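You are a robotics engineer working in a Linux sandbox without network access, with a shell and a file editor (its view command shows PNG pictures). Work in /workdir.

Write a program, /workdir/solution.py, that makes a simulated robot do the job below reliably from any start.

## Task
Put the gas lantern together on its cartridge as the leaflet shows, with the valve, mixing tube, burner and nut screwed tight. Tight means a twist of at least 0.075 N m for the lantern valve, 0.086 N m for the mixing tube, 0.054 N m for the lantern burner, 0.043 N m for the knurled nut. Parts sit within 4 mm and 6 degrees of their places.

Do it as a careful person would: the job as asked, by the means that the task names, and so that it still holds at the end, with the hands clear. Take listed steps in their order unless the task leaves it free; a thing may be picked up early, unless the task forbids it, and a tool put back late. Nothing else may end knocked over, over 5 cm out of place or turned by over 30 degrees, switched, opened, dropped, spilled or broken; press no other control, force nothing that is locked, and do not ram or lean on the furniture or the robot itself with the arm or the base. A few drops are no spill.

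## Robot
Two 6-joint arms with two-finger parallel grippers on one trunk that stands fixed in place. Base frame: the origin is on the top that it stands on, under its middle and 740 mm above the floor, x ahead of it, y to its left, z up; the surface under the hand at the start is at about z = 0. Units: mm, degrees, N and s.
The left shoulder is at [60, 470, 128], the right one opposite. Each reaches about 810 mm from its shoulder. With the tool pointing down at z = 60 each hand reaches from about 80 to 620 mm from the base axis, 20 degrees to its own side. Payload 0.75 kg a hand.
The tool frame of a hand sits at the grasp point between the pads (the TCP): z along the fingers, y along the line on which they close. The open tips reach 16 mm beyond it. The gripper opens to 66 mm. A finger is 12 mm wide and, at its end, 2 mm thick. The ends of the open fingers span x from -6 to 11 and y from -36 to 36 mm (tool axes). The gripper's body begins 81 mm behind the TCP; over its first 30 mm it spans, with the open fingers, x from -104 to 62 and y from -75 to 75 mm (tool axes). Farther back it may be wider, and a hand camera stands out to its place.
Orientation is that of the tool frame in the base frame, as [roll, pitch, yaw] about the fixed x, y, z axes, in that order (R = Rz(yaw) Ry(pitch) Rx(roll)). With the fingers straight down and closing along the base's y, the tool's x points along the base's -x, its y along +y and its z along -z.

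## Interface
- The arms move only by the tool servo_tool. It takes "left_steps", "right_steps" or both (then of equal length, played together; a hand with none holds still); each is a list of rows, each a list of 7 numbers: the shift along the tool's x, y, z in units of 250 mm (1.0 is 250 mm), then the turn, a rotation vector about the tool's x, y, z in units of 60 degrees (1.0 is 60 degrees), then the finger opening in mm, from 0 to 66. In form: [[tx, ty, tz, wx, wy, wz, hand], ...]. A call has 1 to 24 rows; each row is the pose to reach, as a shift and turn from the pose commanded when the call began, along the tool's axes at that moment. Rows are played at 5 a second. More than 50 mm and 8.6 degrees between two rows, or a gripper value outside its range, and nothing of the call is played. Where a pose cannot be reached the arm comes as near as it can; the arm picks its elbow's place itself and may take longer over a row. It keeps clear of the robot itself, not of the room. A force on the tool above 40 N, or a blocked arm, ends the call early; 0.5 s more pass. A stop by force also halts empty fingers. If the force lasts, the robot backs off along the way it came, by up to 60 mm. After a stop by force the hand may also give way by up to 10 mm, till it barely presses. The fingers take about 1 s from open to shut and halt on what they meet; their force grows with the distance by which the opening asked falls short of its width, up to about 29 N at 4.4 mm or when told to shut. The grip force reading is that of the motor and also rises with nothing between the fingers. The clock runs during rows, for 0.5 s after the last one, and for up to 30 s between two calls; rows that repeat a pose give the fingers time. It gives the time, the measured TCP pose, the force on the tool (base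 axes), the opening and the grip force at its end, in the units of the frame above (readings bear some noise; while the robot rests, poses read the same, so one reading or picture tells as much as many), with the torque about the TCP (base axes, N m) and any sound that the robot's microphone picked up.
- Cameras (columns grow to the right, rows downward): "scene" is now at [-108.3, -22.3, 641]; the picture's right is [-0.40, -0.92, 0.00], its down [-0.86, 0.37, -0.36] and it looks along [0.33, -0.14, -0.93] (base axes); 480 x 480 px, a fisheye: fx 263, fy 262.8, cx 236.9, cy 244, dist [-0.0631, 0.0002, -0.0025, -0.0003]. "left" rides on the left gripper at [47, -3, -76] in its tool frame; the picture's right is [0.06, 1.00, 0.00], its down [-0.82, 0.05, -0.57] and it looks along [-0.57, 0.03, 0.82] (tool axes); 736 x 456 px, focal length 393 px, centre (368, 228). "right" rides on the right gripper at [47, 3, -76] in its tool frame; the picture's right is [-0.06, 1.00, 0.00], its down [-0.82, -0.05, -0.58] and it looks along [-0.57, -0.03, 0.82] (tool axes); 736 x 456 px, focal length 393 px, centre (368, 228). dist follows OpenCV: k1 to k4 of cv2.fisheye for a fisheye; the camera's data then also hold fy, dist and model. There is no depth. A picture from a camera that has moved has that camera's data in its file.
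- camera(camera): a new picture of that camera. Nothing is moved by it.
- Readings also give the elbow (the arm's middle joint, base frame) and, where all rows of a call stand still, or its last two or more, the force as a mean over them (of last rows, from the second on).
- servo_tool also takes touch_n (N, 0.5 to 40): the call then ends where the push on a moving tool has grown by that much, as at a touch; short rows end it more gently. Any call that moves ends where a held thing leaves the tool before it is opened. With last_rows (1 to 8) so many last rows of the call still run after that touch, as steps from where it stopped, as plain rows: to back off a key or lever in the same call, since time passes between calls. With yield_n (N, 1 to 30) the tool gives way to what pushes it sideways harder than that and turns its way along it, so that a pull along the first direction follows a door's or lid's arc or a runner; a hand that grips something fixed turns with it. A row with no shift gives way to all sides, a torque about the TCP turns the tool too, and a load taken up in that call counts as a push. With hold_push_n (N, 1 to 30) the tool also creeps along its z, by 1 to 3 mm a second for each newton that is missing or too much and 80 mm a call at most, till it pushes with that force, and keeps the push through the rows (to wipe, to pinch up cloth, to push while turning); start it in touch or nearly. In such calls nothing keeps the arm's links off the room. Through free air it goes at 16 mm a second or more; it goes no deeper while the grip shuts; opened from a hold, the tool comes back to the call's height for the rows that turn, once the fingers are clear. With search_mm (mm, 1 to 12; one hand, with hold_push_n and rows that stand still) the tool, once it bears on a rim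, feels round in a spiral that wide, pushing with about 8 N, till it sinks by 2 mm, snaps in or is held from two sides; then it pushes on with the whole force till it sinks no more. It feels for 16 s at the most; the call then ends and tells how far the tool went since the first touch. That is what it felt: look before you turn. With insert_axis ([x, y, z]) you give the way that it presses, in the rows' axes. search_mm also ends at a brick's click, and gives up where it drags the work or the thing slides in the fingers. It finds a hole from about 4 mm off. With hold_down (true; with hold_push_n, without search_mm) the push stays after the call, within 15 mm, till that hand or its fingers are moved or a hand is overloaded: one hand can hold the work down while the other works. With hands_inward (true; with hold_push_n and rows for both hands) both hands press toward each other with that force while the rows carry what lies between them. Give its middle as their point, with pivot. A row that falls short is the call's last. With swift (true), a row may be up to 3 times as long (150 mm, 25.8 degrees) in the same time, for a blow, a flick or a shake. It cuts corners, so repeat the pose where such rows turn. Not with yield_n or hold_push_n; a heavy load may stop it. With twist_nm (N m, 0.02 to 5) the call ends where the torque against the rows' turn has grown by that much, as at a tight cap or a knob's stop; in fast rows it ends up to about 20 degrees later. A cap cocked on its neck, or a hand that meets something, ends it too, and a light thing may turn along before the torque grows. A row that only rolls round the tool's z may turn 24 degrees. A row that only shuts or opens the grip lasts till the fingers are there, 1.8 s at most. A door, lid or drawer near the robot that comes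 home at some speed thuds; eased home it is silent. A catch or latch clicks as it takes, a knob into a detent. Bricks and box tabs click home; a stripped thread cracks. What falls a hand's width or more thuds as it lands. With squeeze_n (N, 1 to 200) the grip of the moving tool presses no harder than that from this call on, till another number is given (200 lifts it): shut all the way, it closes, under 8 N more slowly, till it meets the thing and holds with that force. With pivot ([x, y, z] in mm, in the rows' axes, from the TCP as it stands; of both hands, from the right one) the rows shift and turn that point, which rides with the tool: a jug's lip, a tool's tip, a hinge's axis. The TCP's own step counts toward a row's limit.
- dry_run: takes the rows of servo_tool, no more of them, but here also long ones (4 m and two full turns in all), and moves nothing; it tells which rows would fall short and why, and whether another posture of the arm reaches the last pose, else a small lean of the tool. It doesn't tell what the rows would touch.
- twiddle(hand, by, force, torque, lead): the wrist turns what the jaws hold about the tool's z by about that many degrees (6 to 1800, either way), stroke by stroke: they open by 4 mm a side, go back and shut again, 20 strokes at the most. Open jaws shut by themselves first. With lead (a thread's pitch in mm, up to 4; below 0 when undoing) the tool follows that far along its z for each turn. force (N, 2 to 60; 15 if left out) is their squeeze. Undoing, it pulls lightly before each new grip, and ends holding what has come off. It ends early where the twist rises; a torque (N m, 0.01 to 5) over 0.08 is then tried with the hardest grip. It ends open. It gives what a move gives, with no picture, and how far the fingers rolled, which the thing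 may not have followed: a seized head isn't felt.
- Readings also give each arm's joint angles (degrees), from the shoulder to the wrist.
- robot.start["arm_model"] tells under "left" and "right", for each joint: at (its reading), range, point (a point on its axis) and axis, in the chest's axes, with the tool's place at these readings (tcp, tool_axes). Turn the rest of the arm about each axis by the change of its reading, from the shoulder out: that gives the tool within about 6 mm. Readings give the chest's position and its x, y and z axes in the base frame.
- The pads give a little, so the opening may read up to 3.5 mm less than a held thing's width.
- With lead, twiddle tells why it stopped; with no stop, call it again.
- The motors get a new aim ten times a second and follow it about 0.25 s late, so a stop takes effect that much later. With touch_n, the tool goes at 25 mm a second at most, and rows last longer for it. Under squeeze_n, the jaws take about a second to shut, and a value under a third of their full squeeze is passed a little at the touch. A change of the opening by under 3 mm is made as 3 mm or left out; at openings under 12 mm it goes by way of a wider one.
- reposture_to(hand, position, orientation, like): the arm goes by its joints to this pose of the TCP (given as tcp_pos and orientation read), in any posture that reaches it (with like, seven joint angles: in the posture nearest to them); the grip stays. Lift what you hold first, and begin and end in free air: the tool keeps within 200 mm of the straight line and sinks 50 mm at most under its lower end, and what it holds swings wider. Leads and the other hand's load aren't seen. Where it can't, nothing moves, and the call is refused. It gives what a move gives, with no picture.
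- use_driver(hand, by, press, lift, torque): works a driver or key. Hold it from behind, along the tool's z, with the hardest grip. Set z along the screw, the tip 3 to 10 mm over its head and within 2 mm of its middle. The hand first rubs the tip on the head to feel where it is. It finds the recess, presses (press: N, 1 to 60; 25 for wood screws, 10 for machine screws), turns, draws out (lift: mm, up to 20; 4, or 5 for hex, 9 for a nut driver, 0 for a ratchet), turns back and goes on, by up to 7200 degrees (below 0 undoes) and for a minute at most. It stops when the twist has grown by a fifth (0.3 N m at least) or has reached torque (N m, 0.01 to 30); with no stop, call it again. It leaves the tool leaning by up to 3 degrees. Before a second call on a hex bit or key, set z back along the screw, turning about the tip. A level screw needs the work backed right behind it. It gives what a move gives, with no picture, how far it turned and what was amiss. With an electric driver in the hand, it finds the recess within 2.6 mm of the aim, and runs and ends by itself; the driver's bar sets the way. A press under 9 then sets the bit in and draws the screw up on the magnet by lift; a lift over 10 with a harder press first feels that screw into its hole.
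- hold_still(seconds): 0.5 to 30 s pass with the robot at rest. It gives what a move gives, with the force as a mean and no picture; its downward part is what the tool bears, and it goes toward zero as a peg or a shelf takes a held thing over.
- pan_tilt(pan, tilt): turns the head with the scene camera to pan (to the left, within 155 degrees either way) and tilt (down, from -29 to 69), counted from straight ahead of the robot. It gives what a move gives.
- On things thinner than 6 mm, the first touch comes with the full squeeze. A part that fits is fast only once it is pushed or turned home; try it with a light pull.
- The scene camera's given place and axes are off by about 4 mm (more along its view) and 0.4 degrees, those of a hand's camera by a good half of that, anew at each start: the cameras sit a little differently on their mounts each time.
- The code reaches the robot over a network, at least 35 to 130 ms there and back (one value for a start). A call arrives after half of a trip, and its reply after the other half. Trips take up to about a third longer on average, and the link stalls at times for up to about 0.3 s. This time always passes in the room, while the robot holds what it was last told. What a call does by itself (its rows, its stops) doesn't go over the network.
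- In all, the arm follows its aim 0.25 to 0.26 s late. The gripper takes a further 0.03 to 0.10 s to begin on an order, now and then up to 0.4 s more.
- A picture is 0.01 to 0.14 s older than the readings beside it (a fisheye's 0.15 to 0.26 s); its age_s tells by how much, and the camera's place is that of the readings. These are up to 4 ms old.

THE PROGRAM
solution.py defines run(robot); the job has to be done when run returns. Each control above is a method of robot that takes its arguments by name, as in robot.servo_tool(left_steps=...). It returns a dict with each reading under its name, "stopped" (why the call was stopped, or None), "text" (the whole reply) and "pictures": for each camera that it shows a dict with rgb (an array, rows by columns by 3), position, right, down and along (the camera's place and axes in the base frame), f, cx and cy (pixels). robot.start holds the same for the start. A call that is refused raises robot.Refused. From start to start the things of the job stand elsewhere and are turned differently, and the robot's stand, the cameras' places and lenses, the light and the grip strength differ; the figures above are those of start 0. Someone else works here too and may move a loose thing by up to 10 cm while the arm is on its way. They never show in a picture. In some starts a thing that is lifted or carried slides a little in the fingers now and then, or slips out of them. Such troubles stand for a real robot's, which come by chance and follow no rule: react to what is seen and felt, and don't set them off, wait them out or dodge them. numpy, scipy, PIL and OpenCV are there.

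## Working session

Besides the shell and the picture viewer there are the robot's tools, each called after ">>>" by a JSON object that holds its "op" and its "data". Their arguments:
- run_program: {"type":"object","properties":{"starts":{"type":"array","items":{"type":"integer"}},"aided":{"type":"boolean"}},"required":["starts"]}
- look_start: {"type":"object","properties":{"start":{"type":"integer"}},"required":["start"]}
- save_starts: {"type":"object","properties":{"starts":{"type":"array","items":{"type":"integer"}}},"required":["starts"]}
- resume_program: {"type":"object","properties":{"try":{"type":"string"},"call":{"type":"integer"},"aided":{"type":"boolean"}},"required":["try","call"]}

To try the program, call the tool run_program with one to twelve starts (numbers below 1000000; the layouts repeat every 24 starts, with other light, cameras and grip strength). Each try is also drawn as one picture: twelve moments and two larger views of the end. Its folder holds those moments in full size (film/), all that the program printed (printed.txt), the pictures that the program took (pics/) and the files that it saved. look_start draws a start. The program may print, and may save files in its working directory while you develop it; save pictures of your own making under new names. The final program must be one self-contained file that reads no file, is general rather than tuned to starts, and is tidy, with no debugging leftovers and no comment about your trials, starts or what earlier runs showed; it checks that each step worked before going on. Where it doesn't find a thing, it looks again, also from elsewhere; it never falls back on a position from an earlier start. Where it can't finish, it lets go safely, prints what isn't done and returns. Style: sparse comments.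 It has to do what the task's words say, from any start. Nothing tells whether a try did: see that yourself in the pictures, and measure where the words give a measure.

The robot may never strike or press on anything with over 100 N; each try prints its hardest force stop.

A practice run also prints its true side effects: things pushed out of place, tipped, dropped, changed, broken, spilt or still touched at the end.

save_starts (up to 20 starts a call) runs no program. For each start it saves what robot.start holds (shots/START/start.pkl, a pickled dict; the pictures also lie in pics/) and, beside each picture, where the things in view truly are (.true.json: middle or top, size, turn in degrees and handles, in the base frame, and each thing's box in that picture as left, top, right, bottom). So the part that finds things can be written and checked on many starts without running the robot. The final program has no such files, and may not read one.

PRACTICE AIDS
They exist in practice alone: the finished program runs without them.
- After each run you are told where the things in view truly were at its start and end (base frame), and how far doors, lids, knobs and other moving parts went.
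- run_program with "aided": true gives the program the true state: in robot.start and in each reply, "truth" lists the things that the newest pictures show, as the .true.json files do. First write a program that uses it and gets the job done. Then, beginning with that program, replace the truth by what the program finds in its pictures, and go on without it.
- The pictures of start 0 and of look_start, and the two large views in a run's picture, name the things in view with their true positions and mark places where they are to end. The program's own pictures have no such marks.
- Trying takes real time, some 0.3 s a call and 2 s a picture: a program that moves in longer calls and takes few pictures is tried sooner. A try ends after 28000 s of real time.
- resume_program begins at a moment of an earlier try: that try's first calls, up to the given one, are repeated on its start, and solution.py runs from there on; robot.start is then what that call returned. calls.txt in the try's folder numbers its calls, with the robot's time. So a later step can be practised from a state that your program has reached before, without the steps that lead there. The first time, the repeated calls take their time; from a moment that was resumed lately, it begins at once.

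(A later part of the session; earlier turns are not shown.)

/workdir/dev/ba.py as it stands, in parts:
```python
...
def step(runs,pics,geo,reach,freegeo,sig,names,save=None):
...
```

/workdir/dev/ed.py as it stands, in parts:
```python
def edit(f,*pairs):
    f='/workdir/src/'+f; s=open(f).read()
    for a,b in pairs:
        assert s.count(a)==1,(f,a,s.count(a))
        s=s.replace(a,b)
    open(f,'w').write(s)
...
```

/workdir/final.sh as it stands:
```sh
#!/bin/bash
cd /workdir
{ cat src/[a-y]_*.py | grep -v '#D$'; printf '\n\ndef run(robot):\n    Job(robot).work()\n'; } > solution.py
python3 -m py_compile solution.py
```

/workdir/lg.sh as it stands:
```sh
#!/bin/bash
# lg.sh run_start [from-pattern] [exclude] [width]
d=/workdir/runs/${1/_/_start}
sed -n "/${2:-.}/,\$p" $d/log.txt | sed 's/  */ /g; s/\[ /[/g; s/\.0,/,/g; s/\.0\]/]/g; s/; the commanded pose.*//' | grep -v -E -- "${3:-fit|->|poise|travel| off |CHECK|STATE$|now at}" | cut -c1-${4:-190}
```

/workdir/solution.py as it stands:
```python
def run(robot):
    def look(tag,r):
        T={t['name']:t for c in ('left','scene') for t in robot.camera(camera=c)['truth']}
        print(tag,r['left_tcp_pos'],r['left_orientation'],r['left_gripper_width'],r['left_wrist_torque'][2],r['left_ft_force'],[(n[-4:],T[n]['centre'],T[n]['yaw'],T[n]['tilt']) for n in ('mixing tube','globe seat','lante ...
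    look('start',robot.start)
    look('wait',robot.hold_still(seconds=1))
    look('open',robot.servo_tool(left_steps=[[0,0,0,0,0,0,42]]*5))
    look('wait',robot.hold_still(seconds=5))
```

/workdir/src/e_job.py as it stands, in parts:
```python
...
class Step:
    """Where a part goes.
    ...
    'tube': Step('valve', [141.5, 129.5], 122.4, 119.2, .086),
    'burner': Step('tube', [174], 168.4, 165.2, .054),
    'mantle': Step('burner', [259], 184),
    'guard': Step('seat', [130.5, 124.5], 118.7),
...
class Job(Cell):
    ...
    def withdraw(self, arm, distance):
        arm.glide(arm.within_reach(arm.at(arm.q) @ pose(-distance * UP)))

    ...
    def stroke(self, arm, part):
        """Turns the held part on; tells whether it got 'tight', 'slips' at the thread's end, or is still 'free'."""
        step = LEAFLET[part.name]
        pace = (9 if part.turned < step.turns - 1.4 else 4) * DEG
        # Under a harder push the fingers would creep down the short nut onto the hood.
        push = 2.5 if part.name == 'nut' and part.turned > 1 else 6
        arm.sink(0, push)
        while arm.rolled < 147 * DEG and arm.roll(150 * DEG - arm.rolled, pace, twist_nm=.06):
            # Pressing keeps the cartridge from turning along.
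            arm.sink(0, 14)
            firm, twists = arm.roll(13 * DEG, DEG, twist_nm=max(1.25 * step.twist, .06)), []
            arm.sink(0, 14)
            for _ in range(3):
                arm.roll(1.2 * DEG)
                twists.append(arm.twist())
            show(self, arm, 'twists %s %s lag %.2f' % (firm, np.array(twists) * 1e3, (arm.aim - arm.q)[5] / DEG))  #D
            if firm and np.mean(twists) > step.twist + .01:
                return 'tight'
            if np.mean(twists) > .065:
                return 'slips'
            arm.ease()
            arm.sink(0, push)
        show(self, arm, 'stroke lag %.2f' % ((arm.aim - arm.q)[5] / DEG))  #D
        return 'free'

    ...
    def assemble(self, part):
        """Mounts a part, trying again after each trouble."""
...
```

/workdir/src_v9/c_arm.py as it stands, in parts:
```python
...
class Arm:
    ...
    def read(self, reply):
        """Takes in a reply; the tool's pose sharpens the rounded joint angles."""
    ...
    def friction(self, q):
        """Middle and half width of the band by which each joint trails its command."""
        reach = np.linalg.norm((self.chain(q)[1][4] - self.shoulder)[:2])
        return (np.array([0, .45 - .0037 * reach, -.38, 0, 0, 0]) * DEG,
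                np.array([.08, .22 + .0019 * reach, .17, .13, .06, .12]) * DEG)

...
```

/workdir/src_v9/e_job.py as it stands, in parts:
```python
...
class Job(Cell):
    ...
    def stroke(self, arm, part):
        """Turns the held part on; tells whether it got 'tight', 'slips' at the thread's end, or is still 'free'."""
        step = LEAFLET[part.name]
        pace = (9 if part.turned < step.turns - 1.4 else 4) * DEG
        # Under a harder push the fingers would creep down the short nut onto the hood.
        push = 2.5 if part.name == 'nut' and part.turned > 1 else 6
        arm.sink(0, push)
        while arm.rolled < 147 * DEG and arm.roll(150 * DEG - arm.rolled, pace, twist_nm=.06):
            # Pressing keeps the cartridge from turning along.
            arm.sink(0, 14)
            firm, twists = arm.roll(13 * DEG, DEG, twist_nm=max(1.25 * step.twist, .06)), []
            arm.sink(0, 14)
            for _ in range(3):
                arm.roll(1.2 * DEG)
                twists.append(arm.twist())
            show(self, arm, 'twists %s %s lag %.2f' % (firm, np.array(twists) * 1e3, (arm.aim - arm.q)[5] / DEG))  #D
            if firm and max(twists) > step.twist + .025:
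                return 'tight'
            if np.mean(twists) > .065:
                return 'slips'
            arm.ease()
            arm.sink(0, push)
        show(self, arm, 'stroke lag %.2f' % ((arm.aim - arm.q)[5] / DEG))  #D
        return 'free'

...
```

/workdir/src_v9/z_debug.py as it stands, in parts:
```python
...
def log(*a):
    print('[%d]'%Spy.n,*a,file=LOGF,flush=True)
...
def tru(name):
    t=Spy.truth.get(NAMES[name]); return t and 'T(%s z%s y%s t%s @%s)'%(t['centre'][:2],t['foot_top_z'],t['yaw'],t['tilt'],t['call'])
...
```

```bash
cd /workdir && cp src_v9/e_job.py src/e_job.py && cat > /tmp/e.py <<'E'
exec(open('dev/ed.py').read())
edit('e_job.py',
("""            if firm and max(twists) > step.twist + .025:
""","""            if firm and np.mean(twists) > step.twist + .01:
"""),
("""    'burner': Step('tube', [174], 168.4, 165.2, .054),
""","""    # The burner needs only .054 N m; the tube's twist passes through both threads and makes sure of the tube's.
    'burner': Step('tube', [174], 168.4, 165.2, .086),
"""))
E
python3 /tmp/e.py && python3 dev/mk.py runs/058_start75 tube && cat > /tmp/patch.py <<'E'
def patch(c):
    a=c.arms[0] if c.arms[0].side=='left' else c.arms[1]
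    a.read(c.robot.start); a.aim=a.q+a.friction(a.q)[0]; a.opening=42.
    c.withdraw(a,65)
    c.robot.camera(camera='scene'); log('TUBE',tru('tube'),tru('cartridge'))
    c.assemble(c.parts['burner'])
    c.robot.camera(camera='scene'); log('TUBE',tru('tube'),tru('cartridge'))
    c.work=lambda:None
E
./build.sh src/z_debug.py dev/cp.py /tmp/patch.py dev/x6.py
```

```text
['[234] CHECKPOINT tube_held\n', '[355] CHECKPOINT tube\n']
```

>>> {"op": "resume_program", "data": {"try": "058_start75", "call": 306, "aided": true}}

```text
start 75: the program ran to its end; ended at 971 s after 146 calls; force stops 0; side effects: none; picture: runs/061_start75/film.png
truly, at the start (base frame, mm): globe seat middle [43.0, 201.0, 8.0], turned -80.0 degrees; mesh mantle middle [269.0, 276.0, 15.0], turned -106.0 degrees; wire guard middle [345.0, -49.0, 36.0], turned -95.0 degrees; glass globe middle [268.0, -275.0, 50.0], turned -97.0 degrees; heat shield middle [118.0, -129.0, 7.0], turned -81.0 degrees; lantern hood middle [126.0, -314.0, 13.0], turned -120.0 degrees; lantern valve middle [54.0, 93.0, 22.0], turned -69.0 degrees; mixing tube middle [326.0, 98.0, 28.0], turned -62.0 degrees; lantern burner middle [368.0, 217.0, 47.0], turned -88.0 degrees; knurled nut middle [22.0, -94.0, 10.0], turned -126.0 degrees; lantern leaflet middle [442.0, -330.0, 133.0], turned -90.0 degrees; gas cartridge middle [178.0, 0.0, 48.0], turned -90.0 degrees; jet holder middle [140.0, 128.0, 6.0], turned -124.0 degrees
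truly, at the end (base frame, mm): globe seat middle [168.0, 2.0, 124.0], turned -103.0 degrees; mesh mantle middle [269.0, 276.0, 15.0], turned -106.0 degrees; wire guard middle [345.0, -49.0, 36.0], turned -95.0 degrees; glass globe middle [268.0, -275.0, 50.0], turned -97.0 degrees; heat shield middle [118.0, -129.0, 7.0], turned -81.0 degrees; lantern hood middle [126.0, -314.0, 13.0], turned -120.0 degrees; mixing tube middle [168.0, 3.0, 147.0], turned -119.0 degrees; lantern burner middle [168.0, 3.0, 212.0], turned 142.0 degrees; knurled nut middle [22.0, -94.0, 10.0], turned -126.0 degrees; gas cartridge middle [176.0, 1.0, 48.0], turned -99.0 degrees; lantern leaflet middle [442.0, -330.0, 133.0], turned -90.0 degrees; jet holder middle [140.0, 128.0, 6.0], turned -124.0 degrees
```

```bash
cd /workdir && grep "TUBE\|twists\|turned \|now at\|inspect\|REPLY\|stroke\|TROUB" runs/061_start75/log.txt | sed 's/  */ /g; s/\.0,/,/g; s/\.0\]/]/g; s/: the torque grew.*//' | cut -c1-170
```

```text
[357] TUBE T([168, 1] z[119, 174] y-26.0 t0 @357) T([177, -1] z[0, 95] y-99.0 t0 @357)
[385] stroke lag -0.09 foot [ -0.37 0.47 167.92] lag1 0.3 q6 -149.9 Mz 0.01 w 22.7
[387] turned 0.41 of 3.2 free
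[389] now at [ 0.02 -0. 168.91] T([168, 1] z[168, 262] y87.0 t0 @389) T([177, 0] z[0, 95] y-99.0 t0 @389)
[399] stroke lag -0.75 foot [ 0.28 -0.77 168.39] lag1 0.2 q6 -149.2 Mz 0.01 w 22.7
[401] turned 1.29 of 3.2 free
[403] now at [ 0.04 -0.02 168.2 ] T([168, 1] z[167, 261] y129.0 t0 @403) T([177, 0] z[0, 95] y-99.0 t0 @403)
[413] stroke lag -0.58 foot [ 0.56 -0.08 167.11] lag1 0.1 q6 -149.4 Mz 0.01 w 23.0
[415] turned 2.17 of 3.2 free
[417] now at [ 0. -0.04 167.12] T([168, 2] z[166, 260] y172.0 t0 @417) T([177, 1] z[0, 95] y-99.0 t0 @417)
[429] stroke lag -0.37 foot [ 0.26 -0.3 165.98] lag1 0.3 q6 -149.6 Mz 0.06 w 23.0
[431] turned 3.05 of 3.2 free
[433] now at [ -0.02 0. 166.46] T([168, 2] z[165, 259] y-146.0 t0 @433) T([177, 1] z[0, 95] y-99.0 t0 @433)
[442] REPLY servo_tool stopped in row 10 (left hand)
[451] twists False [117.04 78.09 126.03] lag -1.10 foot [ -0.08 -0.25 166.28] lag1 1.8 q6 114.8 Mz 0.12 w 23.0
[453] turned 3.20 of 3.2 slips
[455] now at [ 0.02 -0.03 166.47] T([169, 2] z[165, 259] y164.0 t0 @455) T([177, 0] z[0, 95] y-99.0 t0 @455)
[464] REPLY servo_tool stopped in row 3 (left hand)
[473] twists False [141.45 114.44 86.63] lag -1.69 foot [ 0.53 -0.06 166.37] lag1 1.6 q6 150.1 Mz 0.17 w 22.3
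[475] turned 3.25 of 3.2 slips
[477] now at [ 0.01 0.09 166.19] T([169, 2] z[165, 259] y148.0 t0 @477) T([177, 1] z[0, 95] y-99.0 t0 @477)
[486] REPLY servo_tool stopped in row 2 (left hand)
[488] REPLY servo_tool stopped in row 5 (left hand)
[495] twists True [138.08 122.11 187.45] lag -1.14 foot [ -0.05 -0.01 166.1 ] lag1 1.7 q6 161.3 Mz 0.24 w 23.0
[497] turned 3.27 of 3.2 tight
[499] inspect [0.01 0.17 1.51] [ 0.03 -0.31] T([168, 3] z[165, 259] y142.0 t0 @499) T([176, 1] z[0, 95] y-99.0 t0 @499)
[500] TUBE T([168, 3] z[119, 174] y-119.0 t0 @500) T([176, 1] z[0, 95] y-99.0 t0 @500)
```

```bash
cd /workdir && ./lg.sh 058_76 'CHECKPOINT tube$' 'fit|->|poise|travel| off |CHECK|STATE$' 170 | awk '/turned 0.41/{exit}{print}' | head -60
```

```text
[335] plan burner 40.5 left [0. 12.21 -76.52] 
[339] hover miss [-1.13 -0.25 1.38]
[340] down miss [-0.74 -0.62 1.45]
[346] closed [0.35 0.75 1.32] width 22.9
[349] held [0.18 0.02 23.14] [0.01 -0.07] width 22.9 T([324, 176] z[36, 130] y-69.0 t0 @349)
[349] vantage 1.15 [-36.83 -2.24 0. ] 0
[351] vantage True True foot [-35.5 -1.22 188.01] lag1 -0.1 q6 3.1 Mz 0.0 w 22.9 in [0.28 -0.01 23.02] [-0.12 -0.04] T([133, -4] z[188, 282] y-157.0 t0 @351)
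[359] gate foot [-0.13 -0.72 171.98] lag1 0.4 q6 -1.0 Mz -0.02 w 22.9
[364] gate foot [-0.41 -0.17 171.47] lag1 0.3 q6 -1.0 Mz -0.02 w 22.9
[371] gate foot [1.03 -1.1 172.57] lag1 0.4 q6 -1.3 Mz -0.01 w 22.9
[378] gate foot [-0.73 0.09 172.02] lag1 0.4 q6 -0.8 Mz -0.02 w 22.9
[384] gate foot [0.55 0.44 171.83] lag1 0.2 q6 -1.1 Mz 0.06 w 22.9
[391] gate foot [-0.42 -1.91 172.23] lag1 0.4 q6 -1.0 Mz -0.02 w 22.9
[397] gate foot [-1.45 2.48 174.36] lag1 0.6 q6 -0.9 Mz 0.02 w 22.9
[404] gate foot [1.02 -2.61 172.46] lag1 0.5 q6 -1.3 Mz 0.0 w 22.9
[411] gate foot [1.65 -0.42 172.59] lag1 0.3 q6 -1.2 Mz -0.01 w 22.9
[418] gate foot [-0.73 -1.25 172.51] lag1 0.3 q6 -0.7 Mz 0.01 w 22.9
[423] gate foot [-0.46 3.64 173.94] lag1 0.6 q6 -1.1 Mz 0.02 w 22.9
[427] gate foot [-0.38 -3.2 173.42] lag1 0.6 q6 -0.8 Mz -0.01 w 22.9
[433] gate foot [-1.88 -0.21 172.71] lag1 0.6 q6 -0.7 Mz 0.01 w 22.9
[440] gate foot [2.1 -1.91 173.79] lag1 0.6 q6 -1.4 Mz -0.03 w 22.9
[441] TROUBLE burner it does not go on < assemble mount lower w [22.9, 29.9]
[442] truth T([170, 0] z[176, 271] y-154.0 t1 @442) T([176, 1] z[0, 95] y-88.0 t0 @442)
[443] vantage 1.15 [-36.83 -2.24 0. ] 0
[445] vantage True True foot [-35.63 -4.1 189.67] lag1 -2.5 q6 3.3 Mz 0.0 w 22.9 in [1.6 0.02 22.77] [-6.65 0.09] T([132, -3] z[190, 284] y-154.0 t1 @445)
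[453] gate foot [0.03 -0.34 168.39] lag1 -0.0 q6 -1.0 Mz 0.03 w 22.9
[455] rests foot [0.07 -0.33 168.26] lag1 0.2 q6 -1.0 Mz 0.03 w 22.9
[463] REPLY servo_tool ['right hand out of reach, approached as far as the arm can: row 1 (row 1: joint 5 at its end (1 is at the shoulder); short by 9.0 mm and 0.0 degre
[463] TROUBLE burner out of reach < assemble mount screw straddle glide follow send w [39.8, 39.8]
[464] truth T([167, 1] z[168, 262] y-153.0 t0 @464) T([176, 1] z[0, 95] y-88.0 t0 @464)
[468] hover miss [-1.18 -1.85 0.38]
[469] down miss [-0.81 0.91 1.98]
[476] closed [-0.45 1.67 -1.39] width 22.9
[478] stroke lag 0.51 foot [0.25 2.83 168.16] lag1 0.5 q6 149.5 Mz 0.02 w 22.9
[480] turned 0.42 of 3.2 free
[482] now at [0.06 -0.09 168.69] T([166, 2] z[168, 262] y53.0 t0 @482) T([174, 2] z[0, 95] y-89.0 t0 @482)
[488] closed [0.58 1.04 -1.68] width 22.9
[491] stroke lag 0.44 foot [-0.71 0.66 167.39] lag1 0.1 q6 149.6 Mz 0.08 w 22.9
[493] turned 1.30 of 3.2 free
[495] now at [0.01 -0.11 167.61] T([165, 2] z[167, 261] y94.0 t0 @495) T([174, 2] z[0, 95] y-90.0 t0 @495)
[508] closed [-0.53 -1.52 2.02] width 23.1
[511] stroke lag 0.27 foot [-0.07 0.81 166.52] lag1 0.1 q6 149.8 Mz 0.02 w 23.1
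[513] turned 2.19 of 3.2 free
[515] now at [-0.04 -0.19 166.47] T([165, 2] z[166, 260] y137.0 t0 @515) T([173, 2] z[0, 95] y-90.0 t0 @515)
[522] closed [0.39 1.32 -3.37] width 22.9
[527] REPLY servo_tool stopped in row 12 (right hand): the torque grew by the amount asked
[529] REPLY servo_tool stopped in row 3 (right hand): the torque grew by the amount asked
[536] twists True [90.31 58.99 88.44] lag 1.39 foot [-0.24 0.1 164.9 ] lag1 1.6 q6 138.7 Mz 0.08 w 22.9
[538] turned 3.04 of 3.2 tight
[540] now at [-0.08 -0.29 165.3 ] T([165, 2] z[165, 259] y-167.0 t0 @540) T([173, 2] z[0, 95] y-89.0 t0 @540)
[551] closed [0.11 -0.62 0.61] width 22.9
[553] REPLY servo_tool stopped in row 2 (right hand): the torque grew by the amount asked
[555] REPLY servo_tool stopped in row 4 (right hand): the torque grew by the amount asked
[562] twists True [82.88 39.93 80.2 ] lag 0.99 foot [0.33 -0.17 165.06] lag1 1.6 q6 -162.5 Mz 0.11 w 22.9
[564] turned 3.05 of 3.2 tight
[566] inspect [-0.01 -0.17 0.41] [0.07 -0.04] T([165, 1] z[165, 259] y-170.0 t0 @566) T([173, 2] z[0, 95] y-89.0 t0 @566)
[566] plan mantle 40.5 left [15. -73.87 -76.85] 
[572] hover miss [-0.14 -3.88 2.07]
[575] down miss [-0.28 -0.5 0.23]
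[582] closed [0.29 -0.13 0.03] width 27.7
```

```bash
cd /workdir && ./final.sh; wc -l solution.py; awk 'length>120' solution.py; grep -n "#D\|log(\|show(\|checkpoint\|tru(" solution.py; python3 -m pyflakes solution.py 2>/dev/null; grep -n "#" solution.py | grep -v "# ----" | cut -c1-150
```

```text
1813 solution.py
290:        r, g, b = np.log(self.smooth[self.pixel(self.project(X))] + 8).T
435:    grey = np.log(view.smooth.mean(2) + 8) - table[0]
305:        # Edges that fall on one another count once.
402:# Brightness, red against blue and green of each part, relative to the table.
530:STIFFNESS = 2e5  # of the shoulder, N mm a radian
705:        # A nearly straight elbow follows its aim only loosely.
772:# What is added to a fit's score: faint edges score low, straight ones are met by chance.
774:# Upright cylinders (radius, top) that enclose a part.
778:# How a part may rest, as the height of its foot, its tilt and its spin; the jet may lie on its holder.
784:# Glass may slide along its axis, and the jet spin about it, with little change to their outlines.
849:        # Glass shows too faintly for pictures to tell more than how far it slid down.
969:        # A load is known to be there, so faint edges will do if they lie just where they should.
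1279:    # The burner needs only .054 N m; the tube's twist passes through both threads and makes sure of the tube's.
1365:            # The robot keeps the hand's body away from the arm's own foot.
1378:            # The guard can only be entered at an end, so it is then taken at its foot.
1643:        # Under a harder push the fingers would creep down the short nut onto the hood.
1647:            # Pressing keeps the cartridge from turning along.
1682:            # A stop before the thread's end has to be met again with a new grip.
1734:            # It may have dropped back into its holder.
```

>>> {"op": "run_program", "data": {"starts": [144,145,146,147,148,149,150,151,152,153,154,155]}}

```text
start 144: the program ran to its end; ended at 1504 s after 727 calls; force stops 0; side effects: none; picture: runs/062_start144/film.png
truly, at the start (base frame, mm): globe seat middle [1.0, 225.0, 8.0], turned -90.0 degrees; mesh mantle middle [272.0, 276.0, 15.0], turned -87.0 degrees; wire guard middle [267.0, -214.0, 36.0], turned -82.0 degrees; glass globe middle [265.0, -318.0, 50.0], turned -88.0 degrees; heat shield middle [125.0, -134.0, 7.0], turned -90.0 degrees; lantern hood middle [150.0, -314.0, 13.0], turned -77.0 degrees; lantern valve middle [93.0, 201.0, 22.0], turned -87.0 degrees; mixing tube middle [265.0, 188.0, 28.0], turned -87.0 degrees; lantern burner middle [356.0, 257.0, 47.0], turned -89.0 degrees; knurled nut middle [13.0, -180.0, 10.0], turned -110.0 degrees; gas cartridge middle [178.0, 0.0, 48.0], turned -90.0 degrees; lantern leaflet middle [433.0, -369.0, 133.0], turned -89.0 degrees; jet holder middle [169.0, 204.0, 6.0], turned -77.0 degrees
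truly, at the end (base frame, mm): globe seat middle [170.0, 4.0, 124.0], turned -72.0 degrees; wire guard middle [170.0, 4.0, 155.0], turned -20.0 degrees; glass globe middle [170.0, 5.0, 169.0], turned -53.0 degrees; lantern hood middle [170.0, 5.0, 237.0], turned -134.0 degrees; mixing tube middle [170.0, 4.0, 147.0], turned -130.0 degrees; knurled nut middle [170.0, 4.0, 259.0], turned -152.0 degrees; lantern leaflet middle [433.0, -369.0, 133.0], turned -89.0 degrees; jet holder middle [169.0, 204.0, 6.0], turned -77.0 degrees
mantle: it is not where it was
The lantern is put together.

start 145: the program ran to its end; ended at 1529 s after 761 calls; force stops 0; side effects: none; picture: runs/062_start145/film.png
truly, at the start (base frame, mm): globe seat middle [85.0, 311.0, 8.0], turned -91.0 degrees; mesh mantle middle [234.0, 211.0, 15.0], turned -96.0 degrees; wire guard middle [264.0, -137.0, 36.0], turned -88.0 degrees; glass globe middle [211.0, -285.0, 50.0], turned -59.0 degrees; heat shield middle [121.0, -165.0, 7.0], turned -87.0 degrees; lantern hood middle [5.0, -291.0, 13.0], turned -85.0 degrees; lantern valve middle [87.0, 164.0, 22.0], turned -79.0 degrees; mixing tube middle [278.0, 149.0, 28.0], turned -63.0 degrees; lantern burner middle [385.0, 172.0, 47.0], turned -90.0 degrees; knurled nut middle [0.0, -161.0, 10.0], turned -101.0 degrees; lantern leaflet middle [452.0, -228.0, 133.0], turned -80.0 degrees; gas cartridge middle [178.0, 0.0, 48.0], turned -90.0 degrees; jet holder middle [165.0, 122.0, 6.0], turned -96.0 degrees
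truly, at the end (base frame, mm): globe seat middle [173.0, -1.0, 124.0], turned -72.0 degrees; wire guard middle [174.0, 0.0, 155.0], turned -66.0 degrees; glass globe middle [172.0, -1.0, 169.0], turned -33.0 degrees; lantern hood middle [172.0, -1.0, 237.0], turned 169.0 degrees; knurled nut middle [173.0, -1.0, 259.0], turned -140.0 degrees; lantern leaflet middle [452.0, -228.0, 133.0], turned -80.0 degrees; jet holder middle [166.0, 124.0, 6.0], turned -96.0 degrees
jet: it does not go on
The lantern is put together.

start 146: the program ran to its end; ended at 1544 s after 737 calls; force stops 0; side effects: none; picture: runs/062_start146/film.png
truly, at the start (base frame, mm): globe seat middle [12.0, 214.0, 8.0], turned -75.0 degrees; mesh mantle middle [102.0, 313.0, 15.0], turned -57.0 degrees; wire guard middle [241.0, -128.0, 36.0], turned -112.0 degrees; glass globe middle [251.0, -295.0, 50.0], turned -66.0 degrees; heat shield middle [129.0, -80.0, 7.0], turned -103.0 degrees; lantern hood middle [87.0, -234.0, 13.0], turned -61.0 degrees; lantern valve middle [-13.0, 113.0, 22.0], turned -70.0 degrees; mixing tube middle [265.0, 229.0, 28.0], turned -63.0 degrees; lantern burner middle [236.0, 337.0, 47.0], turned -77.0 degrees; knurled nut middle [22.0, -134.0, 10.0], turned -103.0 degrees; lantern leaflet middle [462.0, -255.0, 133.0], turned -102.0 degrees; jet holder middle [190.0, 199.0, 6.0], turned -101.0 degrees; gas cartridge middle [178.0, 50.0, 48.0], turned -90.0 degrees
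truly, at the end (base frame, mm): globe seat middle [174.0, 47.0, 124.0], turned 168.0 degrees; wire guard middle [174.0, 46.0, 155.0], turned -108.0 degrees; glass globe middle [174.0, 47.0, 169.0], turned -36.0 degrees; lantern hood middle [175.0, 47.0, 237.0], turned -88.0 degrees; mixing tube middle [174.0, 46.0, 147.0], turned -144.0 degrees; knurled nut middle [174.0, 46.0, 259.0], turned -126.0 degrees; lantern leaflet middle [462.0, -255.0, 133.0], turned -102.0 degrees; jet holder middle [190.0, 199.0, 6.0], turned -101.0 degrees
The lantern is put together.

start 147: the program ran to its end; ended at 1704 s after 864 calls; force stops 0; side effects: none; picture: runs/062_start147/film.png
truly, at the start (base frame, mm): globe seat middle [43.0, 201.0, 8.0], turned -80.0 degrees; mesh mantle middle [269.0, 276.0, 15.0], turned -106.0 degrees; wire guard middle [345.0, -49.0, 36.0], turned -95.0 degrees; glass globe middle [268.0, -275.0, 50.0], turned -97.0 degrees; heat shield middle [118.0, -129.0, 7.0], turned -81.0 degrees; lantern hood middle [126.0, -314.0, 13.0], turned -120.0 degrees; lantern valve middle [54.0, 93.0, 22.0], turned -69.0 degrees; mixing tube middle [326.0, 98.0, 28.0], turned -62.0 degrees; lantern burner middle [368.0, 217.0, 47.0], turned -88.0 degrees; knurled nut middle [22.0, -94.0, 10.0], turned -126.0 degrees; gas cartridge middle [178.0, 0.0, 48.0], turned -90.0 degrees; lantern leaflet middle [442.0, -330.0, 133.0], turned -90.0 degrees; jet holder middle [140.0, 128.0, 6.0], turned -124.0 degrees
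truly, at the end (base frame, mm): globe seat middle [170.0, 0.0, 124.0], turned -131.0 degrees; mesh mantle middle [171.0, 1.0, 199.0], turned -158.0 degrees; wire guard middle [171.0, 0.0, 155.0], turned -117.0 degrees; glass globe middle [171.0, 0.0, 169.0], turned -64.0 degrees; lantern hood middle [171.0, 0.0, 237.0], turned 143.0 degrees; mixing tube middle [170.0, 0.0, 147.0], turned -123.0 degrees; lantern burner middle [170.0, 0.0, 212.0], turned -128.0 degrees; knurled nut middle [170.0, 0.0, 259.0], turned -162.0 degrees; lantern leaflet middle [442.0, -330.0, 133.0], turned -90.0 degrees; jet holder middle [140.0, 128.0, 6.0], turned -124.0 degrees
nut: it does not go on
nut: it does not go on
The lantern is put together.

start 148: the program ran to its end; ended at 1736 s after 821 calls; force stops 0; side effects: none; picture: runs/062_start148/film.png
truly, at the start (base frame, mm): globe seat middle [64.0, 293.0, 8.0], turned -101.0 degrees; mesh mantle middle [145.0, 159.0, 15.0], turned -74.0 degrees; wire guard middle [242.0, -176.0, 36.0], turned -63.0 degrees; glass globe middle [197.0, -341.0, 50.0], turned -98.0 degrees; heat shield middle [138.0, -139.0, 7.0], turned -88.0 degrees; lantern hood middle [100.0, -290.0, 13.0], turned -90.0 degrees; lantern valve middle [-10.0, 95.0, 22.0], turned -58.0 degrees; mixing tube middle [340.0, 75.0, 28.0], turned -73.0 degrees; lantern burner middle [324.0, 174.0, 47.0], turned -69.0 degrees; knurled nut middle [60.0, -120.0, 10.0], turned -115.0 degrees; jet holder middle [262.0, 135.0, 6.0], turned -119.0 degrees; lantern leaflet middle [463.0, -200.0, 133.0], turned -96.0 degrees; gas cartridge middle [178.0, 0.0, 48.0], turned -90.0 degrees
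truly, at the end (base frame, mm): globe seat middle [165.0, 1.0, 124.0], turned -104.0 degrees; wire guard middle [165.0, 0.0, 155.0], turned -57.0 degrees; glass globe middle [165.0, 1.0, 169.0], turned -140.0 degrees; lantern hood middle [165.0, 1.0, 237.0], turned -165.0 degrees; knurled nut middle [165.0, 1.0, 259.0], turned -129.0 degrees; lantern leaflet middle [463.0, -200.0, 133.0], turned -96.0 degrees; jet holder middle [261.0, 136.0, 6.0], turned -119.0 degrees
burner: it is not where it was
burner: it is not where it was
burner: out of reach
The lantern is put together.

start 149: the program ran to its end; ended at 1470 s after 707 calls; force stops 0; side effects: none; picture: runs/062_start149/film.png
truly, at the start (base frame, mm): globe seat middle [82.0, 300.0, 8.0], turned -119.0 degrees; mesh mantle middle [266.0, 235.0, 15.0], turned -106.0 degrees; wire guard middle [339.0, -54.0, 36.0], turned -78.0 degrees; glass globe middle [293.0, -321.0, 50.0], turned -91.0 degrees; heat shield middle [198.0, -135.0, 7.0], turned -58.0 degrees; lantern hood middle [63.0, -281.0, 13.0], turned -106.0 degrees; lantern valve middle [75.0, 143.0, 22.0], turned -70.0 degrees; mixing tube middle [350.0, 43.0, 28.0], turned -98.0 degrees; lantern burner middle [380.0, 151.0, 47.0], turned -103.0 degrees; knurled nut middle [48.0, -114.0, 10.0], turned -75.0 degrees; lantern leaflet middle [500.0, -277.0, 133.0], turned -91.0 degrees; gas cartridge middle [178.0, 0.0, 48.0], turned -90.0 degrees; jet holder middle [164.0, 181.0, 6.0], turned -117.0 degrees
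truly, at the end (base frame, mm): globe seat middle [175.0, 1.0, 124.0], turned 148.0 degrees; wire guard middle [177.0, 0.0, 155.0], turned -97.0 degrees; glass globe middle [175.0, 1.0, 169.0], turned -47.0 degrees; lantern hood middle [175.0, 1.0, 237.0], turned -45.0 degrees; knurled nut middle [175.0, 2.0, 259.0], turned -95.0 degrees; lantern leaflet middle [500.0, -277.0, 133.0], turned -91.0 degrees; jet holder middle [165.0, 182.0, 6.0], turned -117.0 degrees
The lantern is put together.

start 150: the program ran to its end; ended at 1553 s after 757 calls; force stops 0; side effects: none; picture: runs/062_start150/film.png
truly, at the start (base frame, mm): globe seat middle [62.0, 292.0, 8.0], turned -96.0 degrees; mesh mantle middle [42.0, 174.0, 15.0], turned -84.0 degrees; wire guard middle [332.0, -91.0, 36.0], turned -115.0 degrees; glass globe middle [286.0, -293.0, 50.0], turned -65.0 degrees; heat shield middle [155.0, -189.0, 7.0], turned -82.0 degrees; lantern hood middle [-6.0, -268.0, 13.0], turned -89.0 degrees; lantern valve middle [51.0, 110.0, 22.0], turned -123.0 degrees; mixing tube middle [259.0, 138.0, 28.0], turned -103.0 degrees; lantern burner middle [330.0, 170.0, 47.0], turned -88.0 degrees; knurled nut middle [17.0, -101.0, 10.0], turned -70.0 degrees; gas cartridge middle [178.0, 0.0, 48.0], turned -90.0 degrees; jet holder middle [169.0, 131.0, 6.0], turned -98.0 degrees; lantern leaflet middle [504.0, -330.0, 133.0], turned -92.0 degrees
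truly, at the end (base frame, mm): globe seat middle [177.0, -4.0, 124.0], turned -128.0 degrees; mesh mantle middle [177.0, -3.0, 199.0], turned -60.0 degrees; wire guard middle [177.0, -4.0, 155.0], turned -132.0 degrees; glass globe middle [177.0, -4.0, 169.0], turned -27.0 degrees; heat shield middle [177.0, -4.0, 226.0], turned -80.0 degrees; lantern hood middle [177.0, -4.0, 237.0], turned -113.0 degrees; mixing tube middle [177.0, -4.0, 147.0], turned -149.0 degrees; lantern burner middle [177.0, -4.0, 212.0], turned -124.0 degrees; knurled nut middle [177.0, -4.0, 259.0], turned -59.0 degrees; lantern leaflet middle [504.0, -330.0, 133.0], turned -92.0 degrees; jet holder middle [169.0, 132.0, 6.0], turned -98.0 degrees
The lantern is put together.

start 151: the program ran to its end; ended at 1574 s after 739 calls; force stops 0; side effects: none; picture: runs/062_start151/film.png
truly, at the start (base frame, mm): globe seat middle [58.0, 208.0, 8.0], turned -83.0 degrees; mesh mantle middle [247.0, 329.0, 15.0], turned -110.0 degrees; wire guard middle [231.0, -132.0, 36.0], turned -89.0 degrees; glass globe middle [229.0, -270.0, 50.0], turned -100.0 degrees; heat shield middle [97.0, -104.0, 7.0], turned -84.0 degrees; lantern hood middle [23.0, -223.0, 13.0], turned -101.0 degrees; lantern valve middle [-10.0, 100.0, 22.0], turned -97.0 degrees; mixing tube middle [227.0, 185.0, 28.0], turned -79.0 degrees; lantern burner middle [379.0, 211.0, 47.0], turned -108.0 degrees; knurled nut middle [30.0, -130.0, 10.0], turned -104.0 degrees; lantern leaflet middle [424.0, -235.0, 133.0], turned -90.0 degrees; jet holder middle [158.0, 261.0, 6.0], turned -90.0 degrees; gas cartridge middle [178.0, 50.0, 48.0], turned -90.0 degrees
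truly, at the end (base frame, mm): globe seat middle [168.0, 53.0, 124.0], turned -76.0 degrees; wire guard middle [168.0, 53.0, 155.0], turned -87.0 degrees; glass globe middle [168.0, 54.0, 169.0], turned -74.0 degrees; lantern hood middle [167.0, 52.0, 237.0], turned -123.0 degrees; knurled nut middle [168.0, 53.0, 259.0], turned -134.0 degrees; jet holder middle [157.0, 262.0, 6.0], turned -90.0 degrees; lantern leaflet middle [424.0, -235.0, 133.0], turned -90.0 degrees
valve: it is not where it was
burner: stopped in row 4 (left hand): the held thing left the tool; the commanded pose is now the measured one
The lantern is put together.

start 152: the program ran to its end; ended at 1510 s after 727 calls; force stops 0; side effects: none; picture: runs/062_start152/film.png
truly, at the start (base frame, mm): globe seat middle [38.0, 202.0, 8.0], turned -107.0 degrees; mesh mantle middle [64.0, 327.0, 15.0], turned -78.0 degrees; wire guard middle [265.0, -151.0, 36.0], turned -96.0 degrees; glass globe middle [266.0, -261.0, 50.0], turned -98.0 degrees; heat shield middle [150.0, -124.0, 7.0], turned -68.0 degrees; lantern hood middle [137.0, -272.0, 13.0], turned -54.0 degrees; lantern valve middle [9.0, 113.0, 22.0], turned -92.0 degrees; mixing tube middle [256.0, 216.0, 28.0], turned -123.0 degrees; lantern burner middle [284.0, 328.0, 47.0], turned -109.0 degrees; knurled nut middle [26.0, -160.0, 10.0], turned -88.0 degrees; lantern leaflet middle [454.0, -241.0, 133.0], turned -100.0 degrees; gas cartridge middle [178.0, 50.0, 48.0], turned -90.0 degrees; jet holder middle [165.0, 219.0, 6.0], turned -116.0 degrees
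truly, at the end (base frame, mm): globe seat middle [174.0, 48.0, 124.0], turned 28.0 degrees; wire guard middle [174.0, 48.0, 155.0], turned -90.0 degrees; glass globe middle [175.0, 48.0, 169.0], turned -67.0 degrees; lantern hood middle [173.0, 48.0, 237.0], turned -2.0 degrees; mixing tube middle [174.0, 49.0, 147.0], turned -178.0 degrees; knurled nut middle [174.0, 49.0, 259.0], turned -124.0 degrees; lantern leaflet middle [454.0, -241.0, 133.0], turned -100.0 degrees; jet holder middle [164.0, 221.0, 6.0], turned -116.0 degrees
The lantern is put together.

start 153: the program ran to its end; ended at 1548 s after 746 calls; force stops 0; side effects: none; picture: runs/062_start153/film.png
truly, at the start (base frame, mm): globe seat middle [12.0, 289.0, 8.0], turned -102.0 degrees; mesh mantle middle [175.0, 280.0, 15.0], turned -113.0 degrees; wire guard middle [287.0, -207.0, 36.0], turned -75.0 degrees; glass globe middle [209.0, -350.0, 50.0], turned -111.0 degrees; heat shield middle [132.0, -132.0, 7.0], turned -63.0 degrees; lantern hood middle [66.0, -299.0, 13.0], turned -118.0 degrees; lantern valve middle [17.0, 85.0, 22.0], turned -62.0 degrees; mixing tube middle [249.0, 139.0, 28.0], turned -107.0 degrees; lantern burner middle [301.0, 293.0, 47.0], turned -76.0 degrees; knurled nut middle [24.0, -129.0, 10.0], turned -78.0 degrees; lantern leaflet middle [457.0, -283.0, 133.0], turned -89.0 degrees; jet holder middle [195.0, 213.0, 6.0], turned -113.0 degrees; gas cartridge middle [178.0, 0.0, 48.0], turned -90.0 degrees
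truly, at the end (base frame, mm): globe seat middle [174.0, 1.0, 124.0], turned -87.0 degrees; wire guard middle [175.0, 0.0, 155.0], turned -98.0 degrees; glass globe middle [174.0, 2.0, 169.0], turned -1.0 degrees; lantern hood middle [174.0, 1.0, 237.0], turned -29.0 degrees; knurled nut middle [173.0, 1.0, 259.0], turned -113.0 degrees; lantern leaflet middle [457.0, -283.0, 133.0], turned -89.0 degrees; jet holder middle [194.0, 214.0, 6.0], turned -113.0 degrees
The lantern is put together.

start 154: the program ran to its end; ended at 1524 s after 703 calls; force stops 0; side effects: none; picture: runs/062_start154/film.png
truly, at the start (base frame, mm): globe seat middle [290.0, -355.0, 8.0], turned 128.0 degrees; mesh mantle middle [191.0, -416.0, 15.0], turned 66.0 degrees; wire guard middle [63.0, 116.0, 36.0], turned 81.0 degrees; glass globe middle [-5.0, 229.0, 50.0], turned 97.0 degrees; heat shield middle [217.0, 22.0, 7.0], turned 86.0 degrees; lantern hood middle [225.0, 190.0, 13.0], turned 122.0 degrees; lantern valve middle [232.0, -250.0, 22.0], turned 66.0 degrees; mixing tube middle [21.0, -286.0, 28.0], turned 104.0 degrees; lantern burner middle [-33.0, -268.0, 47.0], turned 114.0 degrees; knurled nut middle [322.0, -10.0, 10.0], turned 53.0 degrees; gas cartridge middle [122.0, -100.0, 48.0], turned 90.0 degrees; jet holder middle [27.0, -228.0, 6.0], turned 78.0 degrees
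truly, at the end (base frame, mm): globe seat middle [128.0, -102.0, 124.0], turned 171.0 degrees; wire guard middle [129.0, -102.0, 155.0], turned 126.0 degrees; glass globe middle [128.0, -101.0, 169.0], turned 62.0 degrees; lantern hood middle [129.0, -101.0, 237.0], turned 81.0 degrees; lantern burner middle [128.0, -101.0, 212.0], turned 129.0 degrees; knurled nut middle [128.0, -101.0, 259.0], turned 65.0 degrees; jet holder middle [27.0, -229.0, 6.0], turned 78.0 degrees; gas cartridge middle [120.0, -101.0, 48.0], turned 86.0 degrees
The lantern is put together.

start 155: the program ran to its end; ended at 1614 s after 746 calls; force stops 0; side effects: none; picture: runs/062_start155/film.png
truly, at the start (base frame, mm): globe seat middle [92.0, 274.0, 8.0], turned -81.0 degrees; mesh mantle middle [180.0, 257.0, 15.0], turned -84.0 degrees; wire guard middle [253.0, -174.0, 36.0], turned -113.0 degrees; glass globe middle [233.0, -283.0, 50.0], turned -125.0 degrees; heat shield middle [142.0, -128.0, 7.0], turned -78.0 degrees; lantern hood middle [51.0, -299.0, 13.0], turned -107.0 degrees; lantern valve middle [40.0, 183.0, 22.0], turned -74.0 degrees; mixing tube middle [365.0, 68.0, 28.0], turned -62.0 degrees; lantern burner middle [201.0, 329.0, 47.0], turned -75.0 degrees; knurled nut middle [14.0, -129.0, 10.0], turned -113.0 degrees; lantern leaflet middle [457.0, -321.0, 133.0], turned -96.0 degrees; gas cartridge middle [178.0, 0.0, 48.0], turned -90.0 degrees; jet holder middle [201.0, 193.0, 6.0], turned -111.0 degrees
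truly, at the end (base frame, mm): globe seat middle [172.0, 3.0, 124.0], turned -149.0 degrees; wire guard middle [172.0, 3.0, 155.0], turned -112.0 degrees; glass globe middle [172.0, 4.0, 169.0], turned -97.0 degrees; lantern hood middle [171.0, 3.0, 237.0], turned 132.0 degrees; knurled nut middle [171.0, 3.0, 259.0], turned -153.0 degrees; lantern leaflet middle [457.0, -321.0, 133.0], turned -96.0 degrees; jet holder middle [201.0, 193.0, 6.0], turned -111.0 degrees
The lantern is put together.
```

```bash
cd /workdir && cp solution.py /workdir/dev/final_062.py && python3 - <<'E'
from PIL import Image
import glob
im=Image.open('runs/062_start145/film.png'); print(im.size)
import os
print(sorted(os.listdir('runs/062_start145/film')))
E
```

```text
(1280, 1000)
['00_0s.png', '01_59s.png', '02_105s.png', '03_168s.png', '04_237s.png', '05_365s.png', '06_503s.png', '07_737s.png', '08_864s.png', '09_1069s.png', '10_1251s.png', '11_1529s.png']
```

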